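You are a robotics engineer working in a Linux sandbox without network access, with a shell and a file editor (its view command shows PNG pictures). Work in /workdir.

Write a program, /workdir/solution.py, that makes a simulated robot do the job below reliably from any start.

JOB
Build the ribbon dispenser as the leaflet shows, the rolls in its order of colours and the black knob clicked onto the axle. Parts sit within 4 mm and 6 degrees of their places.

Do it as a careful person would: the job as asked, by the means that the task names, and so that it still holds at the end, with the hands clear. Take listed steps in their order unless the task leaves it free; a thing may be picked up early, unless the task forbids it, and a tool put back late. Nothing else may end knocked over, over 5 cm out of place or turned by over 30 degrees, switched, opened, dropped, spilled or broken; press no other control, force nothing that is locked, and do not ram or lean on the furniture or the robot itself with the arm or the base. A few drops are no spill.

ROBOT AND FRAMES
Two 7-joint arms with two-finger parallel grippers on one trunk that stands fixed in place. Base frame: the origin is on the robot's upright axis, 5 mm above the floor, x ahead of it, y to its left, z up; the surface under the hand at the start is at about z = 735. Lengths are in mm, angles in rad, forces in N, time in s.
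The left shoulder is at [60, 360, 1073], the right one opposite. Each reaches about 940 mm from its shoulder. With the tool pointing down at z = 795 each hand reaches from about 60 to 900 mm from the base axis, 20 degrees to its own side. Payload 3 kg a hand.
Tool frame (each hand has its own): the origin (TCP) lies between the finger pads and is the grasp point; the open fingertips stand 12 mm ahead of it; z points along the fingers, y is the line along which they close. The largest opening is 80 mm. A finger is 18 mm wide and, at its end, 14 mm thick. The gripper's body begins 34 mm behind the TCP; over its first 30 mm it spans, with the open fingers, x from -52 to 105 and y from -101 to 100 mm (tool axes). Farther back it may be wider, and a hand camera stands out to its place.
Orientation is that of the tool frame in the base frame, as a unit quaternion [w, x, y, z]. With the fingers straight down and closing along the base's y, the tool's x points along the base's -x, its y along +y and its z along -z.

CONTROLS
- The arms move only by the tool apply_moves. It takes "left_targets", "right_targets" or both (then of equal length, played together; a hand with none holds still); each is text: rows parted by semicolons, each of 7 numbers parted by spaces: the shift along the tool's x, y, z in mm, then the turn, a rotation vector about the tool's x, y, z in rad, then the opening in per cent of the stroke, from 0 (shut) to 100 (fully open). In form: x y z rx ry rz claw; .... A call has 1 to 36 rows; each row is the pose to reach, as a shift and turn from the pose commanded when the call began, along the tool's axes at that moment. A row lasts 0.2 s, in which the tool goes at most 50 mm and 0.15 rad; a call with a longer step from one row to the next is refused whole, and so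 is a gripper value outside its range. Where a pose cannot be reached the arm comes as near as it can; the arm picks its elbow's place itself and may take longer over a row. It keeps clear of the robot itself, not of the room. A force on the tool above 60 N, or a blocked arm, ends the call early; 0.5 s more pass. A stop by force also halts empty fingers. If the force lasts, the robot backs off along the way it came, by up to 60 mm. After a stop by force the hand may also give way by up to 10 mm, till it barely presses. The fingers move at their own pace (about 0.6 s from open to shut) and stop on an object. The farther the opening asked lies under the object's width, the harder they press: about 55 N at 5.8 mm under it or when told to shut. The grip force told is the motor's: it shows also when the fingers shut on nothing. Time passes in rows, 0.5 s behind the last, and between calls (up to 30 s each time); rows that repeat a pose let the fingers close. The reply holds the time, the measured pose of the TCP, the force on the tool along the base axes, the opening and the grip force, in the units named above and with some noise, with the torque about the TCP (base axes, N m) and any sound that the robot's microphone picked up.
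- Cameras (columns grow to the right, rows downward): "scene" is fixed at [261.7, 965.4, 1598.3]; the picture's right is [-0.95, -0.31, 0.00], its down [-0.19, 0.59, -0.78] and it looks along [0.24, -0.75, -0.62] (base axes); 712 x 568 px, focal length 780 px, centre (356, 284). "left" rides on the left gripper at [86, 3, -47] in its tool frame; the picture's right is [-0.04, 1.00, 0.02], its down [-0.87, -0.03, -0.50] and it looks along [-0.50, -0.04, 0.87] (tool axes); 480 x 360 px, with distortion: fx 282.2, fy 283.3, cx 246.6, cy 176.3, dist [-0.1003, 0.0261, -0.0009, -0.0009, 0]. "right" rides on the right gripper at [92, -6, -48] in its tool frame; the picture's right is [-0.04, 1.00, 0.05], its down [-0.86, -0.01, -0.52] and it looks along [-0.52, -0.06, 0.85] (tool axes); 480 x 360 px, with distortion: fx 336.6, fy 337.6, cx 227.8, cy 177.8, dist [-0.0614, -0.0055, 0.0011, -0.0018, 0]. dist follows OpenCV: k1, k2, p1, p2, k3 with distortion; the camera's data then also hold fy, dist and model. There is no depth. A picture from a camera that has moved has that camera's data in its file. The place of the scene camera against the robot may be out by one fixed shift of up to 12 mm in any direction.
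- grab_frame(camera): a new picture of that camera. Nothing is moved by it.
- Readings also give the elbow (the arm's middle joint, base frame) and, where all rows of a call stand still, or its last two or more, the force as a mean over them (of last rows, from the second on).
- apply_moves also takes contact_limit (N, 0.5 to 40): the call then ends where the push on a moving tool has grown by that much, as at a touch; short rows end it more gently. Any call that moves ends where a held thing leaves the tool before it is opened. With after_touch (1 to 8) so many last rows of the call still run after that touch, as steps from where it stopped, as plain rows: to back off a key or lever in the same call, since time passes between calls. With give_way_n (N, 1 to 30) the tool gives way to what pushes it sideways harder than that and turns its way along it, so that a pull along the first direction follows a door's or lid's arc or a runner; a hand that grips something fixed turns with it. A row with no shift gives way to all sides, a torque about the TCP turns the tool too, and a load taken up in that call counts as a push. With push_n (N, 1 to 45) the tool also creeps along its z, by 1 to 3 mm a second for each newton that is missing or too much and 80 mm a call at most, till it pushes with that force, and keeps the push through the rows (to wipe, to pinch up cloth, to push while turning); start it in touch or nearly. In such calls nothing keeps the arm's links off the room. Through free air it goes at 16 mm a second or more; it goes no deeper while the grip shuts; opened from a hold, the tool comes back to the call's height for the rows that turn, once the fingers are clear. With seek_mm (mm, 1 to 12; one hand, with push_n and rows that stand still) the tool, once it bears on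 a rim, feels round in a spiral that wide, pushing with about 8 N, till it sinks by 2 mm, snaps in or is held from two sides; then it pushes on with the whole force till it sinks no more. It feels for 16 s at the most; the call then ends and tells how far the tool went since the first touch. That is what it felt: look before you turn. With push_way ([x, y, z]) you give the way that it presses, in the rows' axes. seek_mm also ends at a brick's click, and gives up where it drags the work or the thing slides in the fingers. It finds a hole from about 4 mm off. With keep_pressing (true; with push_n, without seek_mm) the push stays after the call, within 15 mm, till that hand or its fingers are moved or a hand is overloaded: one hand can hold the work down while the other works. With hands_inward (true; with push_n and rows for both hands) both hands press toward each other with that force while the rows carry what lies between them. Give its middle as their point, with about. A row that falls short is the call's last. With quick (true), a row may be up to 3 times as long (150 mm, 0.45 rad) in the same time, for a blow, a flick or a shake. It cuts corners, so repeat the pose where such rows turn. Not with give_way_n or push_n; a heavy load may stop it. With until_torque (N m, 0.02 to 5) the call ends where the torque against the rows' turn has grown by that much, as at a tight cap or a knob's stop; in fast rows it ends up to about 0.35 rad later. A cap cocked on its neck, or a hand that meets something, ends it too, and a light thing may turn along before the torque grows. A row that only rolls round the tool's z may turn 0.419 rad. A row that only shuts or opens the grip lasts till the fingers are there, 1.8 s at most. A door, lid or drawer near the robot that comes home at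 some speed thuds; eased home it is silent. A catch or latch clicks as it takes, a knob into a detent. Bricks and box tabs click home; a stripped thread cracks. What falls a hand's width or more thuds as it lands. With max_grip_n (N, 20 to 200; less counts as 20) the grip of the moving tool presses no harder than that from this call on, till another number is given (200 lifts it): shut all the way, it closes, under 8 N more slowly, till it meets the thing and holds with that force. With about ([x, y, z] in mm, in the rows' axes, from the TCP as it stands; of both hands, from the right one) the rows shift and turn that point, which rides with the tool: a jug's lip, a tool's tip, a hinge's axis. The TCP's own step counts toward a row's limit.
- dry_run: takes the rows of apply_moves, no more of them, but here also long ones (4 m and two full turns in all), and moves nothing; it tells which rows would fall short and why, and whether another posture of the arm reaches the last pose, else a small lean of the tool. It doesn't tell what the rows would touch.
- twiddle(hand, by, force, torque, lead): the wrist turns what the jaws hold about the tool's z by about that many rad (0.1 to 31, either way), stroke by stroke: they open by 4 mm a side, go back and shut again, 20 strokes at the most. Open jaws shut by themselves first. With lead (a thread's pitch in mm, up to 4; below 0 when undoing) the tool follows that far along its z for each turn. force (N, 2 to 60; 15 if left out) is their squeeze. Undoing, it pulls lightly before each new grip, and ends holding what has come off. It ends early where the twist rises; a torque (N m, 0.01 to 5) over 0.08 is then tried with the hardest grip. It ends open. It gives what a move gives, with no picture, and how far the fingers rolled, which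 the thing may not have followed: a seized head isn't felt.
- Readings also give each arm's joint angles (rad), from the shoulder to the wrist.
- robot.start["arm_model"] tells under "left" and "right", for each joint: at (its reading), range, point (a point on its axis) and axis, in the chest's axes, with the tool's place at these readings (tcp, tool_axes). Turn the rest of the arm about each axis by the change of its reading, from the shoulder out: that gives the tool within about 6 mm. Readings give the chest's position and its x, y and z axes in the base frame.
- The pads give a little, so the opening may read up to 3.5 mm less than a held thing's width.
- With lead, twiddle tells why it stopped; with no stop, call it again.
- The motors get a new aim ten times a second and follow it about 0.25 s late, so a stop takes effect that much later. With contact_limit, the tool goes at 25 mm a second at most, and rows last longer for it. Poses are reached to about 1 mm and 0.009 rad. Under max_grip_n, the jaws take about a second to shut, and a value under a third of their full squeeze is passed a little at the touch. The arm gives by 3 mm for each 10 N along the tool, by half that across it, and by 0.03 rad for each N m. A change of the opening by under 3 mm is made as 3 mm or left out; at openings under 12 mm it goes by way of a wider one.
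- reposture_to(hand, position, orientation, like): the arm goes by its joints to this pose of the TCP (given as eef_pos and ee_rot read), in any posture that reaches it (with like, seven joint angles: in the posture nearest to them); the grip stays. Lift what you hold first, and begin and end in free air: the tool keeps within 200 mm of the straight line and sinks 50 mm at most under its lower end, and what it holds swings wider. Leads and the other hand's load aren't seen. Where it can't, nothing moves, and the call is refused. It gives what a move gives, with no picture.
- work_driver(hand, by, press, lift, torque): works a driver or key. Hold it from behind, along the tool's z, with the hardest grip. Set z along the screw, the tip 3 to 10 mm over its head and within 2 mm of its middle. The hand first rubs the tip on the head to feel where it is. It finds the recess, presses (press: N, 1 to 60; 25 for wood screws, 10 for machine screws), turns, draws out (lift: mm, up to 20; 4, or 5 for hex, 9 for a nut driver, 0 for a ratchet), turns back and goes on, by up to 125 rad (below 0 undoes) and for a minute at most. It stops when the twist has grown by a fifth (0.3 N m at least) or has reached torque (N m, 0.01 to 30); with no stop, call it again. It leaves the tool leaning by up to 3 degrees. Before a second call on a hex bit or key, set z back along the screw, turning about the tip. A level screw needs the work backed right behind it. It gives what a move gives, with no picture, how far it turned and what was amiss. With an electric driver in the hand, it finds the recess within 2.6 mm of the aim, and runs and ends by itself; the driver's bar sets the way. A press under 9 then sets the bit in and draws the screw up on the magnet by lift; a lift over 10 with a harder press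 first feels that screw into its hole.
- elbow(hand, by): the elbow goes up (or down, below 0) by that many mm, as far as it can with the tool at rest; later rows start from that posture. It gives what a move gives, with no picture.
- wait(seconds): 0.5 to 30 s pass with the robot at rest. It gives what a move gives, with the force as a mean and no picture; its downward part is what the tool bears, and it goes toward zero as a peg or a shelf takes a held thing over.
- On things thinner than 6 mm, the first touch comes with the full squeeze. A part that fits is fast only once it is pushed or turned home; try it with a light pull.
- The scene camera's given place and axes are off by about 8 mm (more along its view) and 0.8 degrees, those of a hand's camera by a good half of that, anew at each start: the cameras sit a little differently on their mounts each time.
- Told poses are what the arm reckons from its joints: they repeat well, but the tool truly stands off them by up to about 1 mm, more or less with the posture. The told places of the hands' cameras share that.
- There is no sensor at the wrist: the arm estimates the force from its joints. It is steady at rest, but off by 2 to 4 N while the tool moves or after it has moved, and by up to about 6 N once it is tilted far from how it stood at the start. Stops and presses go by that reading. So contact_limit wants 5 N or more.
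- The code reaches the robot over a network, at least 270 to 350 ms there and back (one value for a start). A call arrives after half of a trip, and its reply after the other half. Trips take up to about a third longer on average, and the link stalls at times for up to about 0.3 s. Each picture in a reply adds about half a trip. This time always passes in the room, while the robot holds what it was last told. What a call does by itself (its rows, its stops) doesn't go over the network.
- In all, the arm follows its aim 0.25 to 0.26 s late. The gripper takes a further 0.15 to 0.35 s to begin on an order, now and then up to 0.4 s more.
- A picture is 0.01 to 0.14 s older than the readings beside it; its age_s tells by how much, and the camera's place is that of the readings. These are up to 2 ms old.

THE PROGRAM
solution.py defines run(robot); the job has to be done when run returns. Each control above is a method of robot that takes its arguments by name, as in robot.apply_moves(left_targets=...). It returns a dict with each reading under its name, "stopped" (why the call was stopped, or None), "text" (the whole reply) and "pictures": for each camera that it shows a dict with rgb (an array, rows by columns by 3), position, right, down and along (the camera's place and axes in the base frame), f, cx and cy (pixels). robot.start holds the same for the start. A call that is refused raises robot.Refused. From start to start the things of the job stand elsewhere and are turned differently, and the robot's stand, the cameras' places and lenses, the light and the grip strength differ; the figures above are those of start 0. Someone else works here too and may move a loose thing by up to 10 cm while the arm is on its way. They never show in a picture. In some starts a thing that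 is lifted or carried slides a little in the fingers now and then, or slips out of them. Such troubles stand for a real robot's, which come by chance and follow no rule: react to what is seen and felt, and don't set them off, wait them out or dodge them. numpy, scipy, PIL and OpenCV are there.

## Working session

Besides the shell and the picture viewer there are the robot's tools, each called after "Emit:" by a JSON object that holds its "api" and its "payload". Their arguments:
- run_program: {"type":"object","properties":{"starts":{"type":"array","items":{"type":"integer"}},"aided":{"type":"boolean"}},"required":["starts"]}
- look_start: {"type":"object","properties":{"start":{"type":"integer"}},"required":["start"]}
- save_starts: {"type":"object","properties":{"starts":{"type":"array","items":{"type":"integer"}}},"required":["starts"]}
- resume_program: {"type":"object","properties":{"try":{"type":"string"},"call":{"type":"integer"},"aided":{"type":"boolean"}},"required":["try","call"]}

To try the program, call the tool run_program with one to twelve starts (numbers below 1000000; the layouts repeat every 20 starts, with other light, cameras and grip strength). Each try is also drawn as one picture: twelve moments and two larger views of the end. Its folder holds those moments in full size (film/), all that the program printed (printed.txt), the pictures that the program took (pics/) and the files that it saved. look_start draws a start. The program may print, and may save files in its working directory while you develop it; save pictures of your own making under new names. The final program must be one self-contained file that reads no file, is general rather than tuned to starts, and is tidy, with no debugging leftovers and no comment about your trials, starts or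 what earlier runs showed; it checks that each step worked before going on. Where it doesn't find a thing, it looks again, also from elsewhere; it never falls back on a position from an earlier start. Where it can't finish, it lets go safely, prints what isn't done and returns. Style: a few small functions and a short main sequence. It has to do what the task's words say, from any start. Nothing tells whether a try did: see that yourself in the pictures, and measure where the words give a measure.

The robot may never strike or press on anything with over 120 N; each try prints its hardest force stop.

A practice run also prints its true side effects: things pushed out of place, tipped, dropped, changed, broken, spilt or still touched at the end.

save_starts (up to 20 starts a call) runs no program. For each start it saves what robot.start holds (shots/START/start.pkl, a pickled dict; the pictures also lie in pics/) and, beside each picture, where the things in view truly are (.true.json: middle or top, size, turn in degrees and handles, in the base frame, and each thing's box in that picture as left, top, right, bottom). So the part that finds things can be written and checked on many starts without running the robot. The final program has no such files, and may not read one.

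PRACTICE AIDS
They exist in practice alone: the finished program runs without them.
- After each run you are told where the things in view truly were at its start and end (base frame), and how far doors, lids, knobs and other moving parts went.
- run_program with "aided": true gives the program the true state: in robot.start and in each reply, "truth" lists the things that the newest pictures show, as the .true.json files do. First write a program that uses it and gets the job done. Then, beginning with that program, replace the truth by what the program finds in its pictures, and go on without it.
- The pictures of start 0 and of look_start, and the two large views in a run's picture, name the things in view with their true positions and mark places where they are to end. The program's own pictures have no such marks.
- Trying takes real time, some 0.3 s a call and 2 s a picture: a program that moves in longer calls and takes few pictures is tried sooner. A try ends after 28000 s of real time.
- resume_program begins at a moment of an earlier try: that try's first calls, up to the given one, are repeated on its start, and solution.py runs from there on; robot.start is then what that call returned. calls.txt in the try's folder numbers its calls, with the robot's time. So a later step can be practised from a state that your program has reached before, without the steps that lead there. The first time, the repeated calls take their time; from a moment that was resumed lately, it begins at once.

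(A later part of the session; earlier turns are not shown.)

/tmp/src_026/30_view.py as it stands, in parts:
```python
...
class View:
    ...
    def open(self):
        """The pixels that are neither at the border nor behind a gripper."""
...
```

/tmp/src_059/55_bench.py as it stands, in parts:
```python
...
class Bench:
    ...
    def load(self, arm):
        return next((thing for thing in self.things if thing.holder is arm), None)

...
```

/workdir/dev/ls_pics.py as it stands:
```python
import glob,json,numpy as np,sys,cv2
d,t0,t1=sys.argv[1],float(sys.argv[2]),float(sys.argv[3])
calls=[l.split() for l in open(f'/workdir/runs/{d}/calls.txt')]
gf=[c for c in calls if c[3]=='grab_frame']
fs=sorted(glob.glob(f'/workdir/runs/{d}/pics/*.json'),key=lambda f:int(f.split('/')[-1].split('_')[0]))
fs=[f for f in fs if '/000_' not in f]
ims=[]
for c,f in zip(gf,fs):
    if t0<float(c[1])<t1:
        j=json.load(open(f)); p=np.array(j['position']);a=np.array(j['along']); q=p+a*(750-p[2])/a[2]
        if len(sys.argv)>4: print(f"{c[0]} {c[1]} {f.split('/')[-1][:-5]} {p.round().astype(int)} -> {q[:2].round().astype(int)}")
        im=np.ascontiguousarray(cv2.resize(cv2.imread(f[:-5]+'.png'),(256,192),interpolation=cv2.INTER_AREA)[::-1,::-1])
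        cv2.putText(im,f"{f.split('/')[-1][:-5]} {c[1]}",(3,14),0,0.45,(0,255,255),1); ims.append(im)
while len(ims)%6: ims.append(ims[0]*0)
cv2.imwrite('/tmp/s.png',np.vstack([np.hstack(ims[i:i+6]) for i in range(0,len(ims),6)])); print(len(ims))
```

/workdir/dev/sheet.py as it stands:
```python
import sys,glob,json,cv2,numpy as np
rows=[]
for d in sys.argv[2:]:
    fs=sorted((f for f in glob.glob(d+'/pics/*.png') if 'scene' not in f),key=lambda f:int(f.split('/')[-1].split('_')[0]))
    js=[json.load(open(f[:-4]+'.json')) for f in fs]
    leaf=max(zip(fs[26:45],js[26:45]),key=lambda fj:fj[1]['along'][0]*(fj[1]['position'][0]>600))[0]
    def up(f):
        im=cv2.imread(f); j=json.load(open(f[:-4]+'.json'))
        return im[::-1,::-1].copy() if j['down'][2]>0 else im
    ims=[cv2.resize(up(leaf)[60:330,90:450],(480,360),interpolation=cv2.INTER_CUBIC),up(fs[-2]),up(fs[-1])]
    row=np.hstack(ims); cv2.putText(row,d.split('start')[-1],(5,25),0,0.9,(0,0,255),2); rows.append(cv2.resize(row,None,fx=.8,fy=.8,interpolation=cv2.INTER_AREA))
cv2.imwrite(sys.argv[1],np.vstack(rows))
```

View /tmp/s.png

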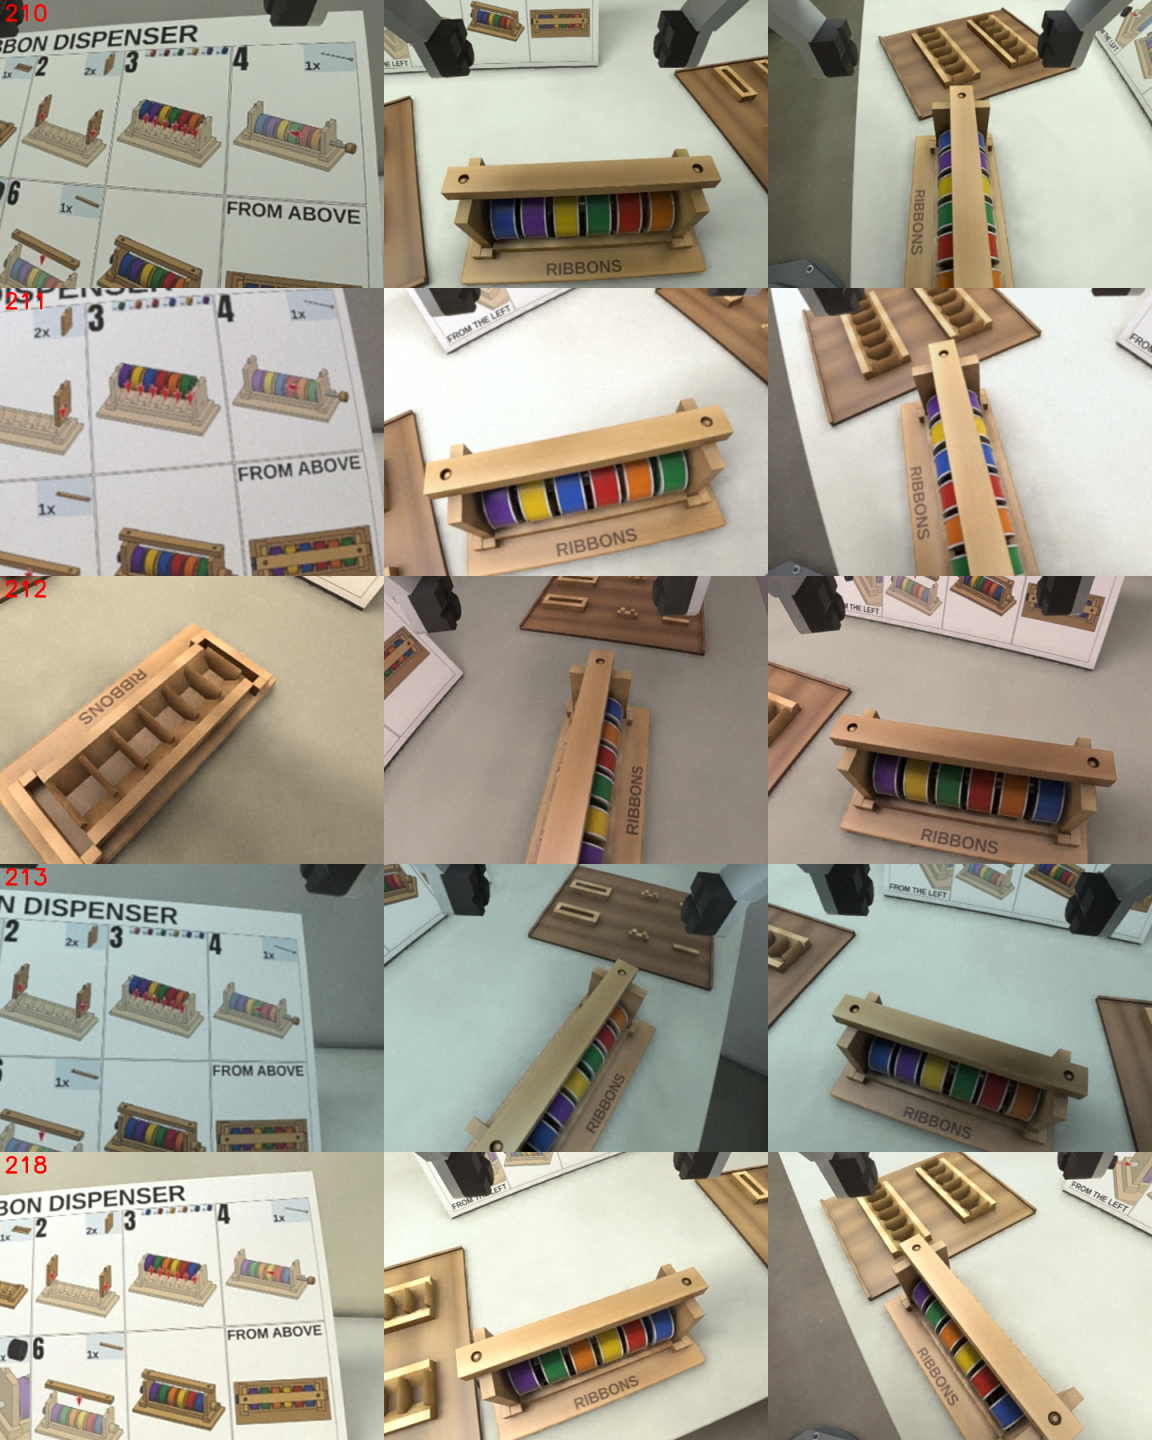

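Emit:
{"api": "run_program", "payload": {"starts": [214,215,216,217,222]}}

```text
start 214: the program ran to its end; ended at 1737 s after 831 calls; force stops 0; side effects: none; picture: runs/060_start214/film.png
truly, at the start (base frame, mm): ribbon dispenser base middle [778.0, -52.0, 757.0], turned -117.0 degrees; ribbon roll middle [697.0, 194.0, 775.0], turned -6.0 degrees; ribbon roll middle [814.0, 206.0, 775.0], turned 16.0 degrees; ribbon roll middle [820.0, 258.0, 775.0], turned -9.0 degrees; ribbon roll middle [703.0, 245.0, 775.0], turned 27.0 degrees; ribbon roll middle [808.0, 155.0, 775.0], turned -5.0 degrees; ribbon roll middle [708.0, 297.0, 775.0], turned -9.0 degrees; wooden cheek middle [862.0, -380.0, 789.0], turned 91.0 degrees; wooden cheek middle [862.0, -460.0, 789.0], turned 91.0 degrees; steel axle middle [757.0, -434.0, 761.0], turned -179.0 degrees; wooden rail middle [670.0, -447.0, 762.0], turned 88.0 degrees; black end knob middle [877.0, -546.0, 756.0], turned -16.0 degrees; parts board middle [756.0, 226.0, 755.0], turned -96.0 degrees
truly, at the end (base frame, mm): ribbon dispenser base middle [697.0, -14.0, 757.0], turned -105.0 degrees; ribbon roll middle [722.0, 47.0, 779.0], turned -15.0 degrees; ribbon roll middle [715.0, 22.0, 779.0], turned -15.0 degrees; ribbon roll middle [708.0, -4.0, 779.0], turned 165.0 degrees; ribbon roll middle [702.0, -29.0, 779.0], turned -15.0 degrees; ribbon roll middle [695.0, -54.0, 779.0], turned -15.0 degrees; ribbon roll middle [688.0, -79.0, 779.0], turned 165.0 degrees; wooden cheek middle [727.0, 67.0, 793.0], turned 75.0 degrees; wooden cheek middle [683.0, -98.0, 793.0], turned 75.0 degrees; steel axle middle [704.0, -17.0, 778.0], turned 165.0 degrees; wooden rail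 middle [706.0, -15.0, 830.0], turned 75.0 degrees; black end knob middle [730.0, 81.0, 778.0], turned -15.0 degrees
Trying again, as the base is not where it was seen.
The ribbon dispenser is built.

start 215: the program ran to its end; ended at 1399 s after 671 calls; force stops 0; side effects: none; picture: runs/060_start215/film.png
truly, at the start (base frame, mm): ribbon dispenser base middle [657.0, -37.0, 763.0], turned -77.0 degrees; ribbon roll middle [640.0, 272.0, 780.0], turned 166.0 degrees; ribbon roll middle [629.0, 224.0, 780.0], turned 166.0 degrees; ribbon roll middle [553.0, 368.0, 780.0], turned 166.0 degrees; ribbon roll middle [541.0, 321.0, 780.0], turned 166.0 degrees; ribbon roll middle [652.0, 319.0, 780.0], turned -14.0 degrees; ribbon roll middle [530.0, 273.0, 780.0], turned -14.0 degrees; wooden cheek middle [689.0, -253.0, 794.0], turned 98.0 degrees; wooden cheek middle [698.0, -327.0, 794.0], turned 97.0 degrees; steel axle middle [597.0, -316.0, 767.0], turned -172.0 degrees; wooden rail middle [490.0, -247.0, 766.0], turned -77.0 degrees; black end knob middle [662.0, -454.0, 757.0], turned 121.0 degrees; parts board middle [588.0, 297.0, 761.0], turned -104.0 degrees; parts board middle [616.0, -310.0, 758.0], turned -82.0 degrees; leaflet middle [937.0, -60.0, 882.0], turned -85.0 degrees
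truly, at the end (base frame, mm): ribbon dispenser base middle [607.0, -6.0, 763.0], turned -90.0 degrees; ribbon roll middle [614.0, 55.0, 784.0], turned 180.0 degrees; ribbon roll middle [614.0, 30.0, 784.0], turned 0.0 degrees; ribbon roll middle [614.0, 7.0, 784.0], turned 0.0 degrees; ribbon roll middle [614.0, -19.0, 784.0], turned 0.0 degrees; ribbon roll middle [614.0, -43.0, 784.0], turned 180.0 degrees; ribbon roll middle [614.0, -67.0, 784.0], turned 0.0 degrees; wooden cheek middle [614.0, 74.0, 797.0], turned 90.0 degrees; wooden cheek middle [614.0, -85.0, 797.0], turned 90.0 degrees; steel axle middle [615.0, -7.0, 783.0], turned 180.0 degrees; wooden rail middle [615.0, -5.0, 831.0], turned -90.0 degrees; black end knob middle [615.0, 88.0, 783.0], turned 180.0 degrees; parts board middle [592.0, 296.0, 761.0], turned -103.0 degrees; parts board middle [616.0, -310.0, 758.0], turned -82.0 degrees
The ribbon dispenser is built.

start 216: the program ran to its end; ended at 1597 s after 754 calls; force stops 1, the hardest at 60 N; side effects: none; picture: runs/060_start216/film.png
truly, at the start (base frame, mm): ribbon dispenser base middle [599.0, -78.0, 745.0], turned 27.0 degrees; ribbon roll middle [703.0, 95.0, 762.0], turned -167.0 degrees; ribbon roll middle [581.0, 202.0, 762.0], turned -145.0 degrees; ribbon roll middle [593.0, 105.0, 762.0], turned -173.0 degrees; ribbon roll middle [690.0, 191.0, 762.0], turned -169.0 degrees; ribbon roll middle [587.0, 153.0, 762.0], turned -174.0 degrees; ribbon roll middle [697.0, 143.0, 762.0], turned -168.0 degrees; wooden cheek middle [644.0, -419.0, 775.0], turned 61.0 degrees; wooden cheek middle [635.0, -467.0, 775.0], turned 74.0 degrees; steel axle middle [537.0, -413.0, 744.0], turned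 -57.0 degrees; wooden rail middle [445.0, -452.0, 749.0], turned 58.0 degrees; black end knob middle [753.0, -363.0, 739.0], turned 118.0 degrees; parts board middle [567.0, -417.0, 740.0], turned -106.0 degrees; parts board middle [639.0, 148.0, 743.0], turned -83.0 degrees; leaflet middle [918.0, -56.0, 863.0], turned -81.0 degrees
truly, at the end (base frame, mm): ribbon dispenser base middle [544.0, -130.0, 745.0], turned -60.0 degrees; ribbon roll middle [520.0, -74.0, 765.0], turned 30.0 degrees; ribbon roll middle [532.0, -95.0, 765.0], turned -150.0 degrees; ribbon roll middle [544.0, -116.0, 765.0], turned -150.0 degrees; ribbon roll middle [557.0, -138.0, 765.0], turned -150.0 degrees; ribbon roll middle [569.0, -158.0, 765.0], turned -150.0 degrees; ribbon roll middle [581.0, -179.0, 765.0], turned -150.0 degrees; wooden cheek middle [510.0, -57.0, 779.0], turned 120.0 degrees; wooden cheek middle [590.0, -196.0, 779.0], turned 120.0 degrees; steel axle middle [552.0, -127.0, 764.0], turned -150.0 degrees; wooden rail middle [551.0, -126.0, 813.0], turned 120.0 degrees; black end knob middle [504.0, -45.0, 764.0], turned 30.0 degrees; parts board middle [567.0, -417.0, 740.0], turned -106.0 degrees
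The ribbon dispenser is built.

start 217: the program ran to its end; ended at 1388 s after 679 calls; force stops 0; side effects: none; picture: runs/060_start217/film.png
truly, at the start (base frame, mm): ribbon dispenser base middle [670.0, -72.0, 746.0], turned 136.0 degrees; ribbon roll middle [660.0, 186.0, 763.0], turned 168.0 degrees; ribbon roll middle [666.0, 235.0, 763.0], turned 170.0 degrees; ribbon roll middle [567.0, 322.0, 763.0], turned 176.0 degrees; ribbon roll middle [672.0, 284.0, 763.0], turned 169.0 degrees; ribbon roll middle [555.0, 224.0, 763.0], turned 140.0 degrees; ribbon roll middle [561.0, 273.0, 763.0], turned 144.0 degrees; wooden cheek middle [737.0, -315.0, 777.0], turned 74.0 degrees; wooden cheek middle [717.0, -388.0, 777.0], turned -105.0 degrees; steel axle middle [619.0, -350.0, 749.0], turned 172.0 degrees; wooden rail middle [538.0, -299.0, 749.0], turned -132.0 degrees; black end knob middle [645.0, -419.0, 745.0], turned -85.0 degrees; parts board middle [611.0, 254.0, 744.0], turned -97.0 degrees; parts board middle [647.0, -339.0, 741.0], turned -106.0 degrees
truly, at the end (base frame, mm): ribbon dispenser base middle [586.0, 24.0, 746.0], turned -69.0 degrees; ribbon roll middle [571.0, 84.0, 767.0], turned 24.0 degrees; ribbon roll middle [580.0, 61.0, 767.0], turned -160.0 degrees; ribbon roll middle [589.0, 37.0, 767.0], turned -160.0 degrees; ribbon roll middle [597.0, 14.0, 767.0], turned -160.0 degrees; ribbon roll middle [606.0, -8.0, 766.0], turned 21.0 degrees; ribbon roll middle [615.0, -32.0, 767.0], turned -160.0 degrees; wooden cheek middle [564.0, 102.0, 780.0], turned 111.0 degrees; wooden cheek middle [621.0, -49.0, 780.0], turned -70.0 degrees; steel axle middle [593.0, 25.0, 766.0], turned -159.0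 degrees; wooden rail middle [592.0, 26.0, 815.0], turned -70.0 degrees; black end knob middle [559.0, 115.0, 766.0], turned 21.0 degrees; parts board middle [611.0, 254.0, 744.0], turned -97.0 degrees; parts board middle [647.0, -339.0, 741.0], turned -106.0 degrees
The ribbon dispenser is built.

start 222: the program ran to its end; ended at 1480 s after 745 calls; force stops 0; side effects: none; picture: runs/060_start222/film.png
truly, at the start (base frame, mm): ribbon dispenser base middle [712.0, 166.0, 763.0], turned 166.0 degrees; ribbon roll middle [738.0, 462.0, 781.0], turned 10.0 degrees; ribbon roll middle [750.0, 413.0, 781.0], turned -151.0 degrees; ribbon roll middle [636.0, 413.0, 781.0], turned 10.0 degrees; ribbon roll middle [648.0, 364.0, 781.0], turned 16.0 degrees; ribbon roll middle [625.0, 461.0, 781.0], turned -170.0 degrees; ribbon roll middle [761.0, 365.0, 781.0], turned -103.0 degrees; wooden cheek middle [813.0, -214.0, 795.0], turned 66.0 degrees; wooden cheek middle [782.0, -284.0, 795.0], turned 66.0 degrees; steel axle middle [699.0, -219.0, 767.0], turned 156.0 degrees; wooden rail middle [586.0, -152.0, 755.0], turned 65.0 degrees; black end knob middle [806.0, -173.0, 763.0], turned -153.0 degrees; parts board middle [691.0, 413.0, 761.0], turned -77.0 degrees; parts board middle [719.0, -225.0, 759.0], turned -114.0 degrees
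truly, at the end (base frame, mm): ribbon dispenser base middle [625.0, 84.0, 763.0], turned -90.0 degrees; ribbon roll middle [632.0, 146.0, 784.0], turned 0.0 degrees; ribbon roll middle [632.0, 121.0, 784.0], turned 0.0 degrees; ribbon roll middle [632.0, 95.0, 784.0], turned 0.0 degrees; ribbon roll middle [632.0, 71.0, 784.0], turned 180.0 degrees; ribbon roll middle [632.0, 47.0, 784.0], turned 0.0 degrees; ribbon roll middle [632.0, 21.0, 784.0], turned 0.0 degrees; wooden cheek middle [633.0, 166.0, 798.0], turned 90.0 degrees; wooden cheek middle [633.0, 2.0, 798.0], turned 90.0 degrees; steel axle middle [633.0, 83.0, 783.0], turned -180.0 degrees; wooden rail middle [633.0, 83.0, 833.0], turned 90.0 degrees; black end knob middle [633.0, 180.0, 784.0], turned 0.0 degrees; parts board middle [692.0, 413.0, 761.0], turned -77.0 degrees
Trying again, as no way was found to take the rail.
The ribbon dispenser is built.
```

```bash
cd /workdir && sed -i "s/\[0\]>600))/[0]>560)+fj[1]['along'][2])/" dev/sheet.py && python3 dev/sheet.py /tmp/s.png runs/059_start212 runs/060_start*
```

```text
(no output)
```

View /tmp/s.png

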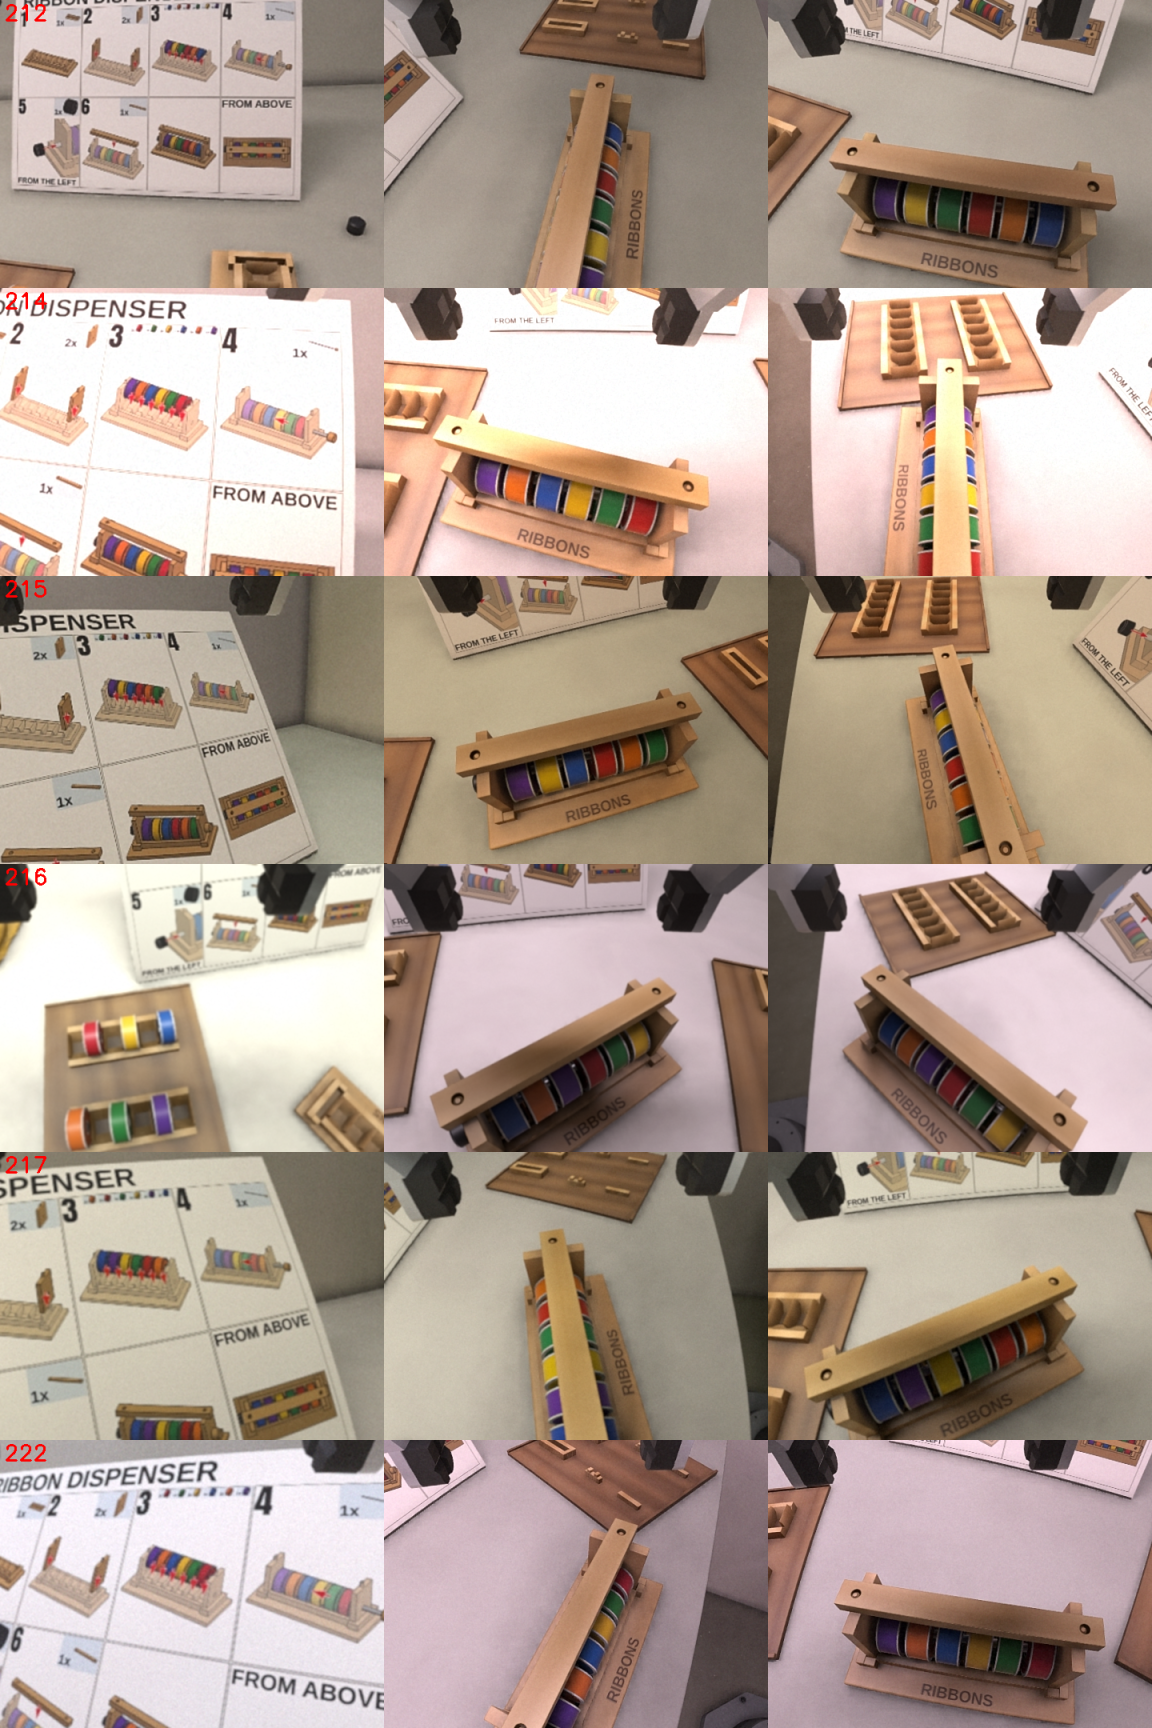

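```bash
cd /workdir && head -3 runs/060_start216/calls.txt | cut -c1-200; grep -n -i -E "limit at|passed" runs/060_start216/calls.txt | cut -c1-250 | head; python3 - <<'E'
import glob,json,numpy as np
for d in ('059_start212','060_start216'):
    fs=sorted((f for f in glob.glob(f'/workdir/runs/{d}/pics/*.json') if '/000_' not in f),key=lambda f:int(f.split('/')[-1].split('_')[0]))
    print(d,' '.join(f"{i+1}{'L' if 'left' in f else 'R'}{int(json.load(open(f))['position'][2])//10}" for i,f in enumerate(fs[:70])))
E
grep -n "left_targets.*right_targets\|right_targets.*left_targets" runs/060_start216/calls.txt | cut -c1-100 | tail -4; python3 dev/ls_pics.py 060_start216 0 260
```

```text
1 2.5 s apply_moves
2 4.4 s reposture_to
3 6.7 s apply_moves
059_start212 1L115 2L112 3L112 4L106 5L115 6L113 7R115 8R112 9R112 10R106 11R115 12R113 13L91 14L91 15L91 16L91 17L93 18L93 19L93 20R92 21R86 22R89 23R89 24R94 25R92 26R92 27R92 28L115 29L112 30L112 31L106 32L115 33L113 34R115 35R112 36R112 37R106 38R115 39R113 40L91 41L91 42L91 43L91 44L93 45L91 46L93 47R92 48R85 49R89 50R89 51R93 52R92 53R92 54R92 55L102 56R100 57L98 58L98 59L98 60R100 61R100 62R100 63R91 64R91 65L91 66L91 67L91 68R92 69R92 70R92
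060_start216 1L115 2L111 3L111 4L106 5L115 6L112 7R115 8R112 9R112 10R106 11R115 12R113 13L90 14L90 15L90 16L90 17L92 18L90 19L90 20R91 21R91 22R91 23R91 24R93 25R93 26R91 27R91 28L115 29L111 30L111 31L106 32L115 33L112 34R115 35R112 36R112 37R106 38R115 39R113 40L90 41L90 42L90 43L90 44L99 45L90 46L90 47R91 48R91 49R91 50R91 51R93 52R93 53R91 54R91 55L100 56R102 57L97 58L97 59L97 60R98 61R98 62R98 63R93 64R93 65R91 66R91 67R91 68R91 69R91 70R91
48
```

View /tmp/s.png

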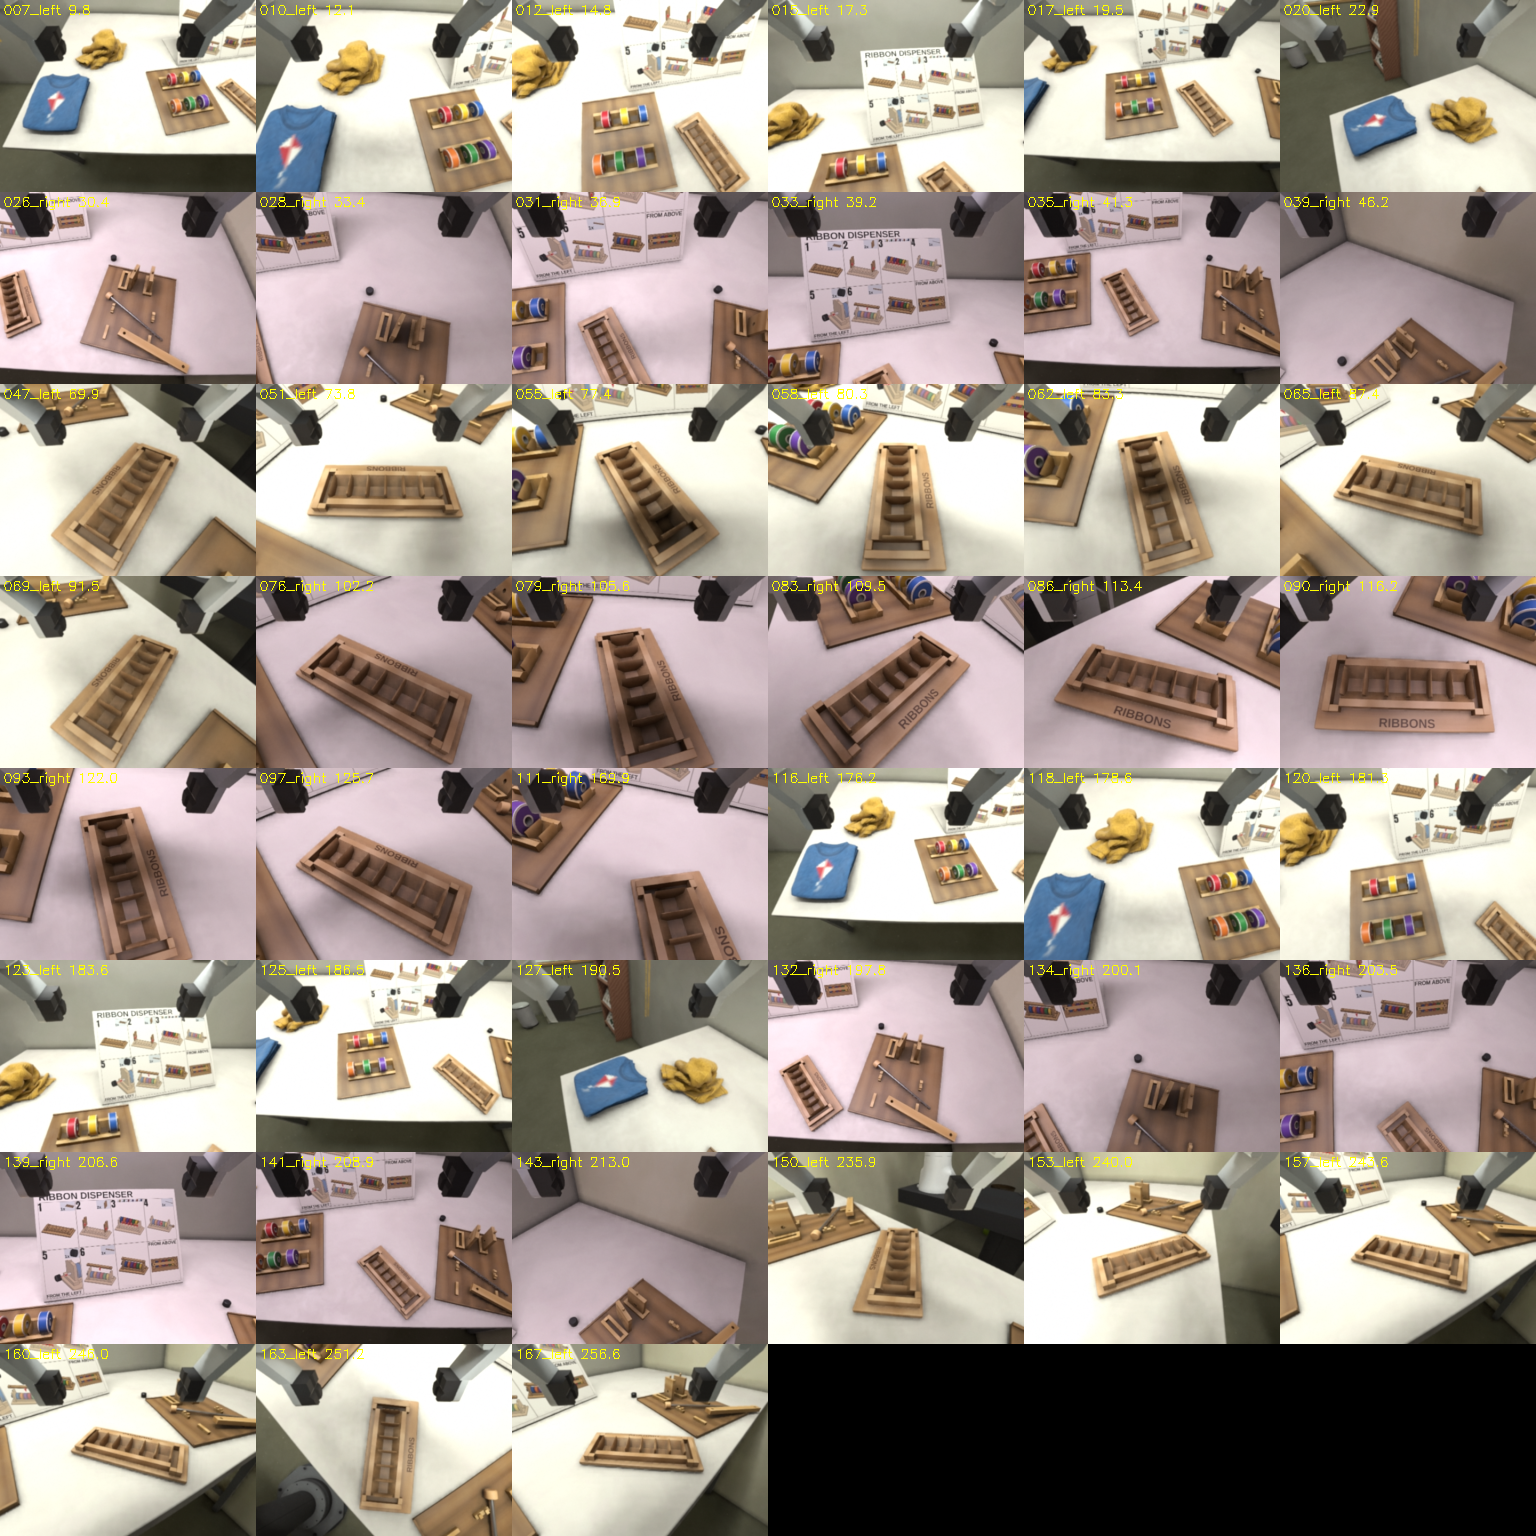

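```bash
cd /workdir && awk 'NF>4' runs/060_start216/calls.txt | cut -c1-170 | head -20; python3 - <<'E'
import glob,json,numpy as np,cv2
rows=[]
for d in ('059_start212','060_start216'):
    fs=sorted((f for f in glob.glob(f'/workdir/runs/{d}/pics/*.png') if '/000_' not in f),key=lambda f:int(f.split('/')[-1].split('_')[0]))
    rows.append(np.hstack([cv2.resize(cv2.imread(fs[55])[::-1,::-1][90:240,140:340],(480,360),interpolation=cv2.INTER_CUBIC),cv2.imread(fs[-1])[::-1,::-1]]))
cv2.imwrite('/tmp/s.png',np.vstack(rows))
E
```

```text
(no output)
```

View /tmp/s.png

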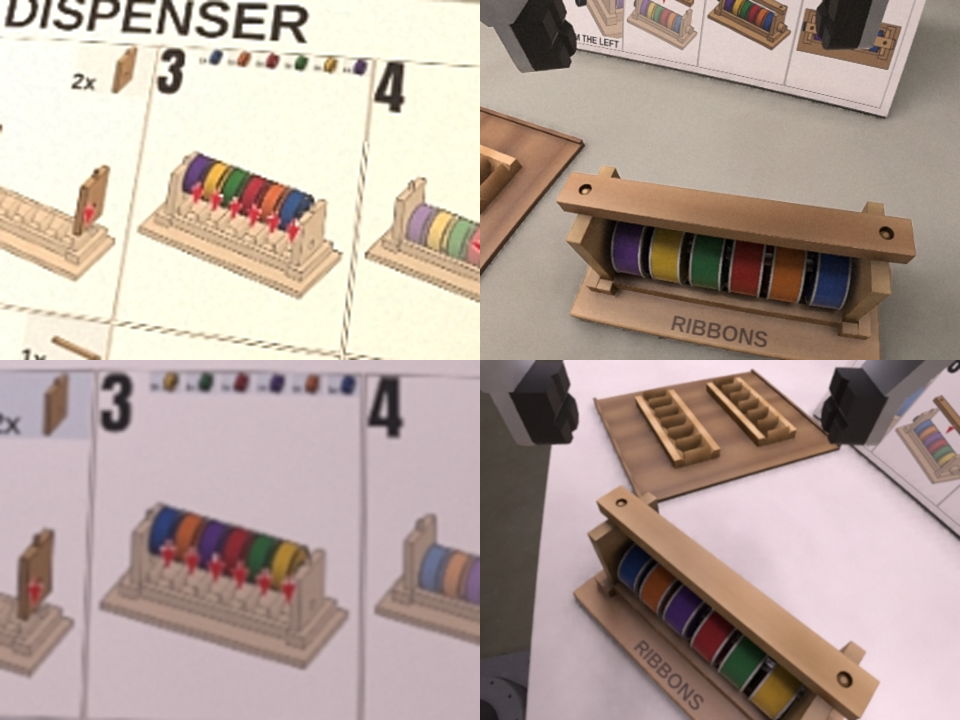

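Emit:
{"api": "run_program", "payload": {"starts": [220,221,223,224,225]}}

```text
start 220: the program ran to its end; ended at 2117 s after 1012 calls; force stops 0; side effects: none; picture: runs/061_start220/film.png
truly, at the start (base frame, mm): ribbon dispenser base middle [602.0, 1.0, 749.0], turned -5.0 degrees; ribbon roll middle [639.0, 200.0, 763.0], turned 11.0 degrees; ribbon roll middle [540.0, 291.0, 765.0], turned -144.0 degrees; ribbon roll middle [537.0, 340.0, 765.0], turned -148.0 degrees; ribbon roll middle [543.0, 243.0, 765.0], turned -144.0 degrees; ribbon roll middle [645.0, 322.0, 765.0], turned -144.0 degrees; ribbon roll middle [648.0, 274.0, 765.0], turned -148.0 degrees; wooden cheek middle [665.0, -319.0, 779.0], turned 74.0 degrees; wooden cheek middle [645.0, -390.0, 779.0], turned 74.0 degrees; steel axle middle [557.0, -339.0, 752.0], turned 164.0 degrees; black end knob middle [584.0, -369.0, 748.0], turned -49.0 degrees; parts board middle [592.0, 283.0, 747.0], turned -86.0 degrees; parts board middle [576.0, -342.0, 744.0], turned -106.0 degrees
truly, at the end (base frame, mm): ribbon dispenser base middle [616.0, -14.0, 749.0], turned -105.0 degrees; ribbon roll middle [638.0, 42.0, 768.0], turned 165.0 degrees; ribbon roll middle [632.0, 20.0, 768.0], turned 165.0 degrees; ribbon roll middle [626.0, -4.0, 769.0], turned 165.0 degrees; ribbon roll middle [620.0, -28.0, 769.0], turned -15.0 degrees; ribbon roll middle [614.0, -52.0, 769.0], turned -15.0 degrees; ribbon roll middle [608.0, -74.0, 769.0], turned 165.0 degrees; wooden cheek middle [643.0, 61.0, 782.0], turned -105.0 degrees; wooden cheek middle [603.0, -92.0, 782.0], turned -105.0 degrees; steel axle middle [623.0, -17.0, 768.0], turned 165.0 degrees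; wooden rail middle [623.0, -16.0, 816.0], turned -104.0 degrees; black end knob middle [647.0, 75.0, 768.0], turned -15.0 degrees; parts board middle [576.0, -342.0, 744.0], turned -106.0 degrees; parts board middle [592.0, 283.0, 747.0], turned -86.0 degrees
Trying again, as the right arm fell short (stopped in row 6 (right hand): the held thing left the tool; the commanded pose is now the measured one).
Trying again, as the right arm fell short (stopped in row 4 (right hand): the held thing left the tool; the commanded pose is now the measured one).
Trying again, as the rail has slipped in the fingers.
The ribbon dispenser is built.

start 221: the program ran to its end; ended at 1457 s after 697 calls; force stops 0; side effects: none; picture: runs/061_start221/film.png
truly, at the start (base frame, mm): ribbon dispenser base middle [622.0, -62.0, 745.0], turned -94.0 degrees; ribbon roll middle [572.0, 289.0, 762.0], turned -6.0 degrees; ribbon roll middle [673.0, 205.0, 762.0], turned -6.0 degrees; ribbon roll middle [678.0, 254.0, 762.0], turned -6.0 degrees; ribbon roll middle [567.0, 240.0, 762.0], turned -5.0 degrees; ribbon roll middle [668.0, 156.0, 762.0], turned -6.0 degrees; ribbon roll middle [563.0, 191.0, 762.0], turned -6.0 degrees; wooden cheek middle [713.0, -307.0, 776.0], turned 116.0 degrees; wooden cheek middle [749.0, -353.0, 776.0], turned 116.0 degrees; steel axle middle [639.0, -359.0, 748.0], turned -176.0 degrees; wooden rail middle [571.0, -438.0, 747.0], turned 115.0 degrees; black end knob middle [584.0, -240.0, 739.0], turned -9.0 degrees; parts board middle [618.0, 223.0, 743.0], turned -96.0 degrees; parts board middle [665.0, -363.0, 741.0], turned -64.0 degrees
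truly, at the end (base frame, mm): ribbon dispenser base middle [616.0, -38.0, 745.0], turned -89.0 degrees; ribbon roll middle [623.0, 24.0, 766.0], turned 1.0 degrees; ribbon roll middle [624.0, -1.0, 766.0], turned -180.0 degrees; ribbon roll middle [624.0, -26.0, 766.0], turned 1.0 degrees; ribbon roll middle [624.0, -50.0, 766.0], turned 1.0 degrees; ribbon roll middle [624.0, -75.0, 766.0], turned -180.0 degrees; ribbon roll middle [624.0, -99.0, 766.0], turned 1.0 degrees; wooden cheek middle [623.0, 44.0, 780.0], turned -90.0 degrees; wooden cheek middle [625.0, -118.0, 780.0], turned 91.0 degrees; steel axle middle [625.0, -39.0, 765.0], turned -179.0 degrees; wooden rail middle [624.0, -37.0, 814.0], turned 91.0 degrees; black end knob middle [624.0, 57.0, 765.0], turned 1.0 degrees; parts board middle [617.0, 223.0, 743.0], turned -96.0 degrees; parts board middle [665.0, -363.0, 741.0], turned -64.0 degrees
The ribbon dispenser is built.

start 223: the program ran to its end; ended at 1666 s after 761 calls; force stops 0; side effects: none; picture: runs/061_start223/film.png
truly, at the start (base frame, mm): ribbon dispenser base middle [608.0, 47.0, 746.0], turned -18.0 degrees; ribbon roll middle [714.0, 209.0, 764.0], turned 168.0 degrees; ribbon roll middle [605.0, 301.0, 765.0], turned 131.0 degrees; ribbon roll middle [611.0, 355.0, 764.0], turned 174.0 degrees; ribbon roll middle [725.0, 315.0, 764.0], turned 174.0 degrees; ribbon roll middle [720.0, 262.0, 764.0], turned 174.0 degrees; ribbon roll middle [600.0, 249.0, 764.0], turned 174.0 degrees; wooden cheek middle [764.0, -224.0, 779.0], turned 86.0 degrees; wooden cheek middle [758.0, -306.0, 779.0], turned 86.0 degrees; steel axle middle [655.0, -283.0, 745.0], turned 9.0 degrees; wooden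 rail middle [547.0, -285.0, 750.0], turned 107.0 degrees; black end knob middle [767.0, -377.0, 745.0], turned 12.0 degrees; parts board middle [673.0, -269.0, 741.0], turned -94.0 degrees; parts board middle [660.0, 282.0, 744.0], turned -96.0 degrees
truly, at the end (base frame, mm): ribbon dispenser base middle [624.0, 5.0, 746.0], turned -90.0 degrees; ribbon roll middle [633.0, 73.0, 769.0], turned 180.0 degrees; ribbon roll middle [632.0, 45.0, 769.0], turned 180.0 degrees; ribbon roll middle [632.0, 19.0, 768.0], turned 180.0 degrees; ribbon roll middle [632.0, -8.0, 768.0], turned 0.0 degrees; ribbon roll middle [632.0, -34.0, 768.0], turned 0.0 degrees; ribbon roll middle [632.0, -61.0, 769.0], turned 0.0 degrees; wooden cheek middle [632.0, 93.0, 783.0], turned 90.0 degrees; wooden cheek middle [633.0, -82.0, 783.0], turned 90.0 degrees; steel axle middle [633.0, 4.0, 767.0], turned 180.0 degrees; wooden rail middle [633.0, 6.0, 821.0], turned 90.0 degrees; parts board middle [661.0, 282.0, 744.0], turned -96.0 degrees
Trying again, as the fingers did not close on the knob.
The ribbon dispenser is built.

start 224: the program ran to its end; ended at 1696 s after 771 calls; force stops 0; side effects: none; picture: runs/061_start224/film.png
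truly, at the start (base frame, mm): ribbon dispenser base middle [724.0, -75.0, 763.0], turned -33.0 degrees; ribbon roll middle [802.0, 123.0, 780.0], turned 90.0 degrees; ribbon roll middle [691.0, 239.0, 780.0], turned 163.0 degrees; ribbon roll middle [798.0, 219.0, 780.0], turned -178.0 degrees; ribbon roll middle [693.0, 191.0, 780.0], turned 167.0 degrees; ribbon roll middle [800.0, 171.0, 780.0], turned 141.0 degrees; ribbon roll middle [695.0, 143.0, 780.0], turned 117.0 degrees; wooden cheek middle [870.0, -396.0, 793.0], turned 83.0 degrees; wooden cheek middle [861.0, -469.0, 793.0], turned 83.0 degrees; steel axle middle [783.0, -425.0, 762.0], turned 81.0 degrees; wooden rail middle [646.0, -315.0, 755.0], turned -92.0 degrees; black end knob middle [796.0, -509.0, 763.0], turned -79.0 degrees; parts board middle [744.0, 181.0, 761.0], turned -88.0 degrees; parts board middle [786.0, -432.0, 758.0], turned -97.0 degrees
truly, at the end (base frame, mm): ribbon dispenser base middle [677.0, -64.0, 763.0], turned -90.0 degrees; ribbon roll middle [684.0, -4.0, 783.0], turned 0.0 degrees; ribbon roll middle [684.0, -28.0, 783.0], turned 0.0 degrees; ribbon roll middle [684.0, -51.0, 783.0], turned 0.0 degrees; ribbon roll middle [684.0, -76.0, 783.0], turned 0.0 degrees; ribbon roll middle [684.0, -100.0, 783.0], turned 0.0 degrees; ribbon roll middle [685.0, -124.0, 783.0], turned 0.0 degrees; wooden cheek middle [685.0, -143.0, 797.0], turned 90.0 degrees; wooden cheek middle [684.0, 16.0, 797.0], turned 90.0 degrees; steel axle middle [685.0, -65.0, 782.0], turned -180.0 degrees; wooden rail middle [685.0, -63.0, 831.0], turned -90.0 degrees; black end knob middle [684.0, 29.0, 782.0], turned -180.0 degrees
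Trying again, as the left arm fell short (stopped in row 2 (left hand): the force on the tool changed by as much as was asked; the commanded pose now lies on the row's line, as far along as the tool got).
The ribbon dispenser is built.

start 225: the program ran to its end; ended at 1580 s after 802 calls; force stops 0; side effects: none; picture: runs/061_start225/film.png
truly, at the start (base frame, mm): ribbon dispenser base middle [599.0, 157.0, 753.0], turned -142.0 degrees; ribbon roll middle [650.0, 361.0, 770.0], turned 7.0 degrees; ribbon roll middle [532.0, 420.0, 770.0], turned 7.0 degrees; ribbon roll middle [538.0, 371.0, 770.0], turned 7.0 degrees; ribbon roll middle [637.0, 459.0, 770.0], turned 7.0 degrees; ribbon roll middle [525.0, 470.0, 770.0], turned 7.0 degrees; ribbon roll middle [644.0, 410.0, 770.0], turned 7.0 degrees; wooden cheek middle [704.0, -226.0, 784.0], turned 85.0 degrees; wooden cheek middle [723.0, -279.0, 784.0], turned 92.0 degrees; steel axle middle [615.0, -251.0, 755.0], turned -136.0 degrees; wooden rail middle [509.0, -119.0, 752.0], turned 83.0 degrees; black end knob middle [711.0, -177.0, 753.0], turned 59.0 degrees; parts board middle [641.0, -252.0, 748.0], turned -88.0 degrees; parts board middle [585.0, 415.0, 751.0], turned -83.0 degrees
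truly, at the end (base frame, mm): ribbon dispenser base middle [597.0, 123.0, 753.0], turned -79.0 degrees; ribbon roll middle [593.0, 186.0, 774.0], turned 11.0 degrees; ribbon roll middle [598.0, 162.0, 774.0], turned 11.0 degrees; ribbon roll middle [602.0, 137.0, 774.0], turned 11.0 degrees; ribbon roll middle [607.0, 113.0, 774.0], turned 11.0 degrees; ribbon roll middle [612.0, 87.0, 774.0], turned 11.0 degrees; ribbon roll middle [616.0, 64.0, 774.0], turned 11.0 degrees; wooden cheek middle [590.0, 204.0, 788.0], turned 101.0 degrees; wooden cheek middle [621.0, 44.0, 788.0], turned 101.0 degrees; steel axle middle [606.0, 123.0, 773.0], turned 11.0 degrees; wooden rail middle [606.0, 125.0, 823.0], turned 101.0 degrees; parts board middle [588.0, 415.0, 751.0], turned -82.0 degrees; parts board middle [642.0, -252.0, 748.0], turned -88.0 degrees
Trying again, as the left arm fell short (stopped in row 5 (left hand): the held thing left the tool; the commanded pose is now the measured one).
Trying again, as the left arm fell short (stopped in row 2 (left hand): the force on the tool changed by as much as was asked; the commanded pose now lies on the row's line, as far along as the tool got).
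The ribbon dispenser is built.
```

```bash
cd /workdir && cat > dev/sheet.py <<'E'
import sys,glob,json,cv2,numpy as np
rows=[]
for d in sys.argv[2:]:
    fs=sorted((f for f in glob.glob(d+'/pics/*.png') if '/000_' not in f),key=lambda f:int(f.split('/')[-1].split('_')[0]))
    js=[json.load(open(f[:-4]+'.json')) for f in fs]
    k=next(i for i in range(27,len(fs)) if 965<js[i]['position'][2]<1055 and js[i]['along'][0]>.7 and js[i]['along'][2]>-.66 and 'right' in fs[i])
    up=lambda f: cv2.imread(f)[::-1,::-1].copy()
    ims=[cv2.resize(up(fs[k])[75:255,120:360],(480,360),interpolation=cv2.INTER_CUBIC),up(fs[-2]),up(fs[-1])]
    row=np.hstack(ims); cv2.putText(row,d.split('start')[-1],(5,25),0,0.9,(0,0,255),2); rows.append(cv2.resize(row,None,fx=.7,fy=.7,interpolation=cv2.INTER_AREA))
cv2.imwrite(sys.argv[1],np.vstack(rows))
E
python3 dev/sheet.py /tmp/s.png runs/061_start*
```

```text
Traceback (most recent call last):
  File "/workdir/dev/sheet.py", line 6, in <module>
    k=next(i for i in range(27,len(fs)) if 965<js[i]['position'][2]<1055 and js[i]['along'][0]>.7 and js[i]['along'][2]>-.66 and 'right' in fs[i])
StopIteration
```

View /tmp/s.png

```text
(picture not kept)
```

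```bash
cd /workdir && cat > dev/sheet.py <<'E'
# usage: sheet.py out run:x,y,z (place just beyond the left cheek) ...
import sys,glob,json,cv2,numpy as np
rows=[]
for a in sys.argv[2:]:
    d,p=a.split(':'); p=np.array(p.split(','),float)
    fs=sorted((f for f in glob.glob(f'runs/{d}/pics/*.png') if '/000_' not in f),key=lambda f:int(f.split('/')[-1].split('_')[0]))
    js=[json.load(open(f[:-4]+'.json')) for f in fs]; k=27
    while js[k]['position'][2]>1100: k+=27
    up=lambda f: cv2.imread(f)[::-1,::-1].copy()
    def px(j):
        v=p-j['position']; z=v@j['along']; return np.array([j['cx']+j['f']*(v@j['right'])/z,j['cy']+j['f']*(v@j['down'])/z]),z,v
    ok=[i for i,j in enumerate(js) if (lambda q,z,v: 0<z<420 and 30<q[0]<450 and 30<q[1]<260 and v[1]<-10)(*px(j))]
    q=px(js[ok[-1]])[0]; knob=cv2.resize(cv2.getRectSubPix(cv2.imread(fs[ok[-1]]),(200,150),tuple(map(float,q)))[::-1,::-1],(480,360),interpolation=cv2.INTER_CUBIC)
    cv2.putText(knob,f'pic {ok[-1]+1}/{len(fs)}',(5,25),0,0.8,(0,0,255),2)
    front=max((-1,-2),key=lambda i:js[i]['along'][0])
    ims=[cv2.resize(up(fs[k+1])[75:255,120:360],(480,360),interpolation=cv2.INTER_CUBIC),up(fs[front]),knob]
    row=np.hstack(ims); cv2.putText(row,d.split('start')[-1],(5,25),0,0.9,(0,0,255),2); rows.append(cv2.resize(row,None,fx=.7,fy=.7,interpolation=cv2.INTER_AREA))
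cv2.imwrite(sys.argv[1],np.vstack(rows))
E
rm /tmp/s.png; python3 dev/sheet.py /tmp/s.png 061_start220:647,75,768 061_start221:624,57,765 061_start223:632,108,767 061_start224:684,29,782 061_start225:587,218,773
```

```text
(no output)
```

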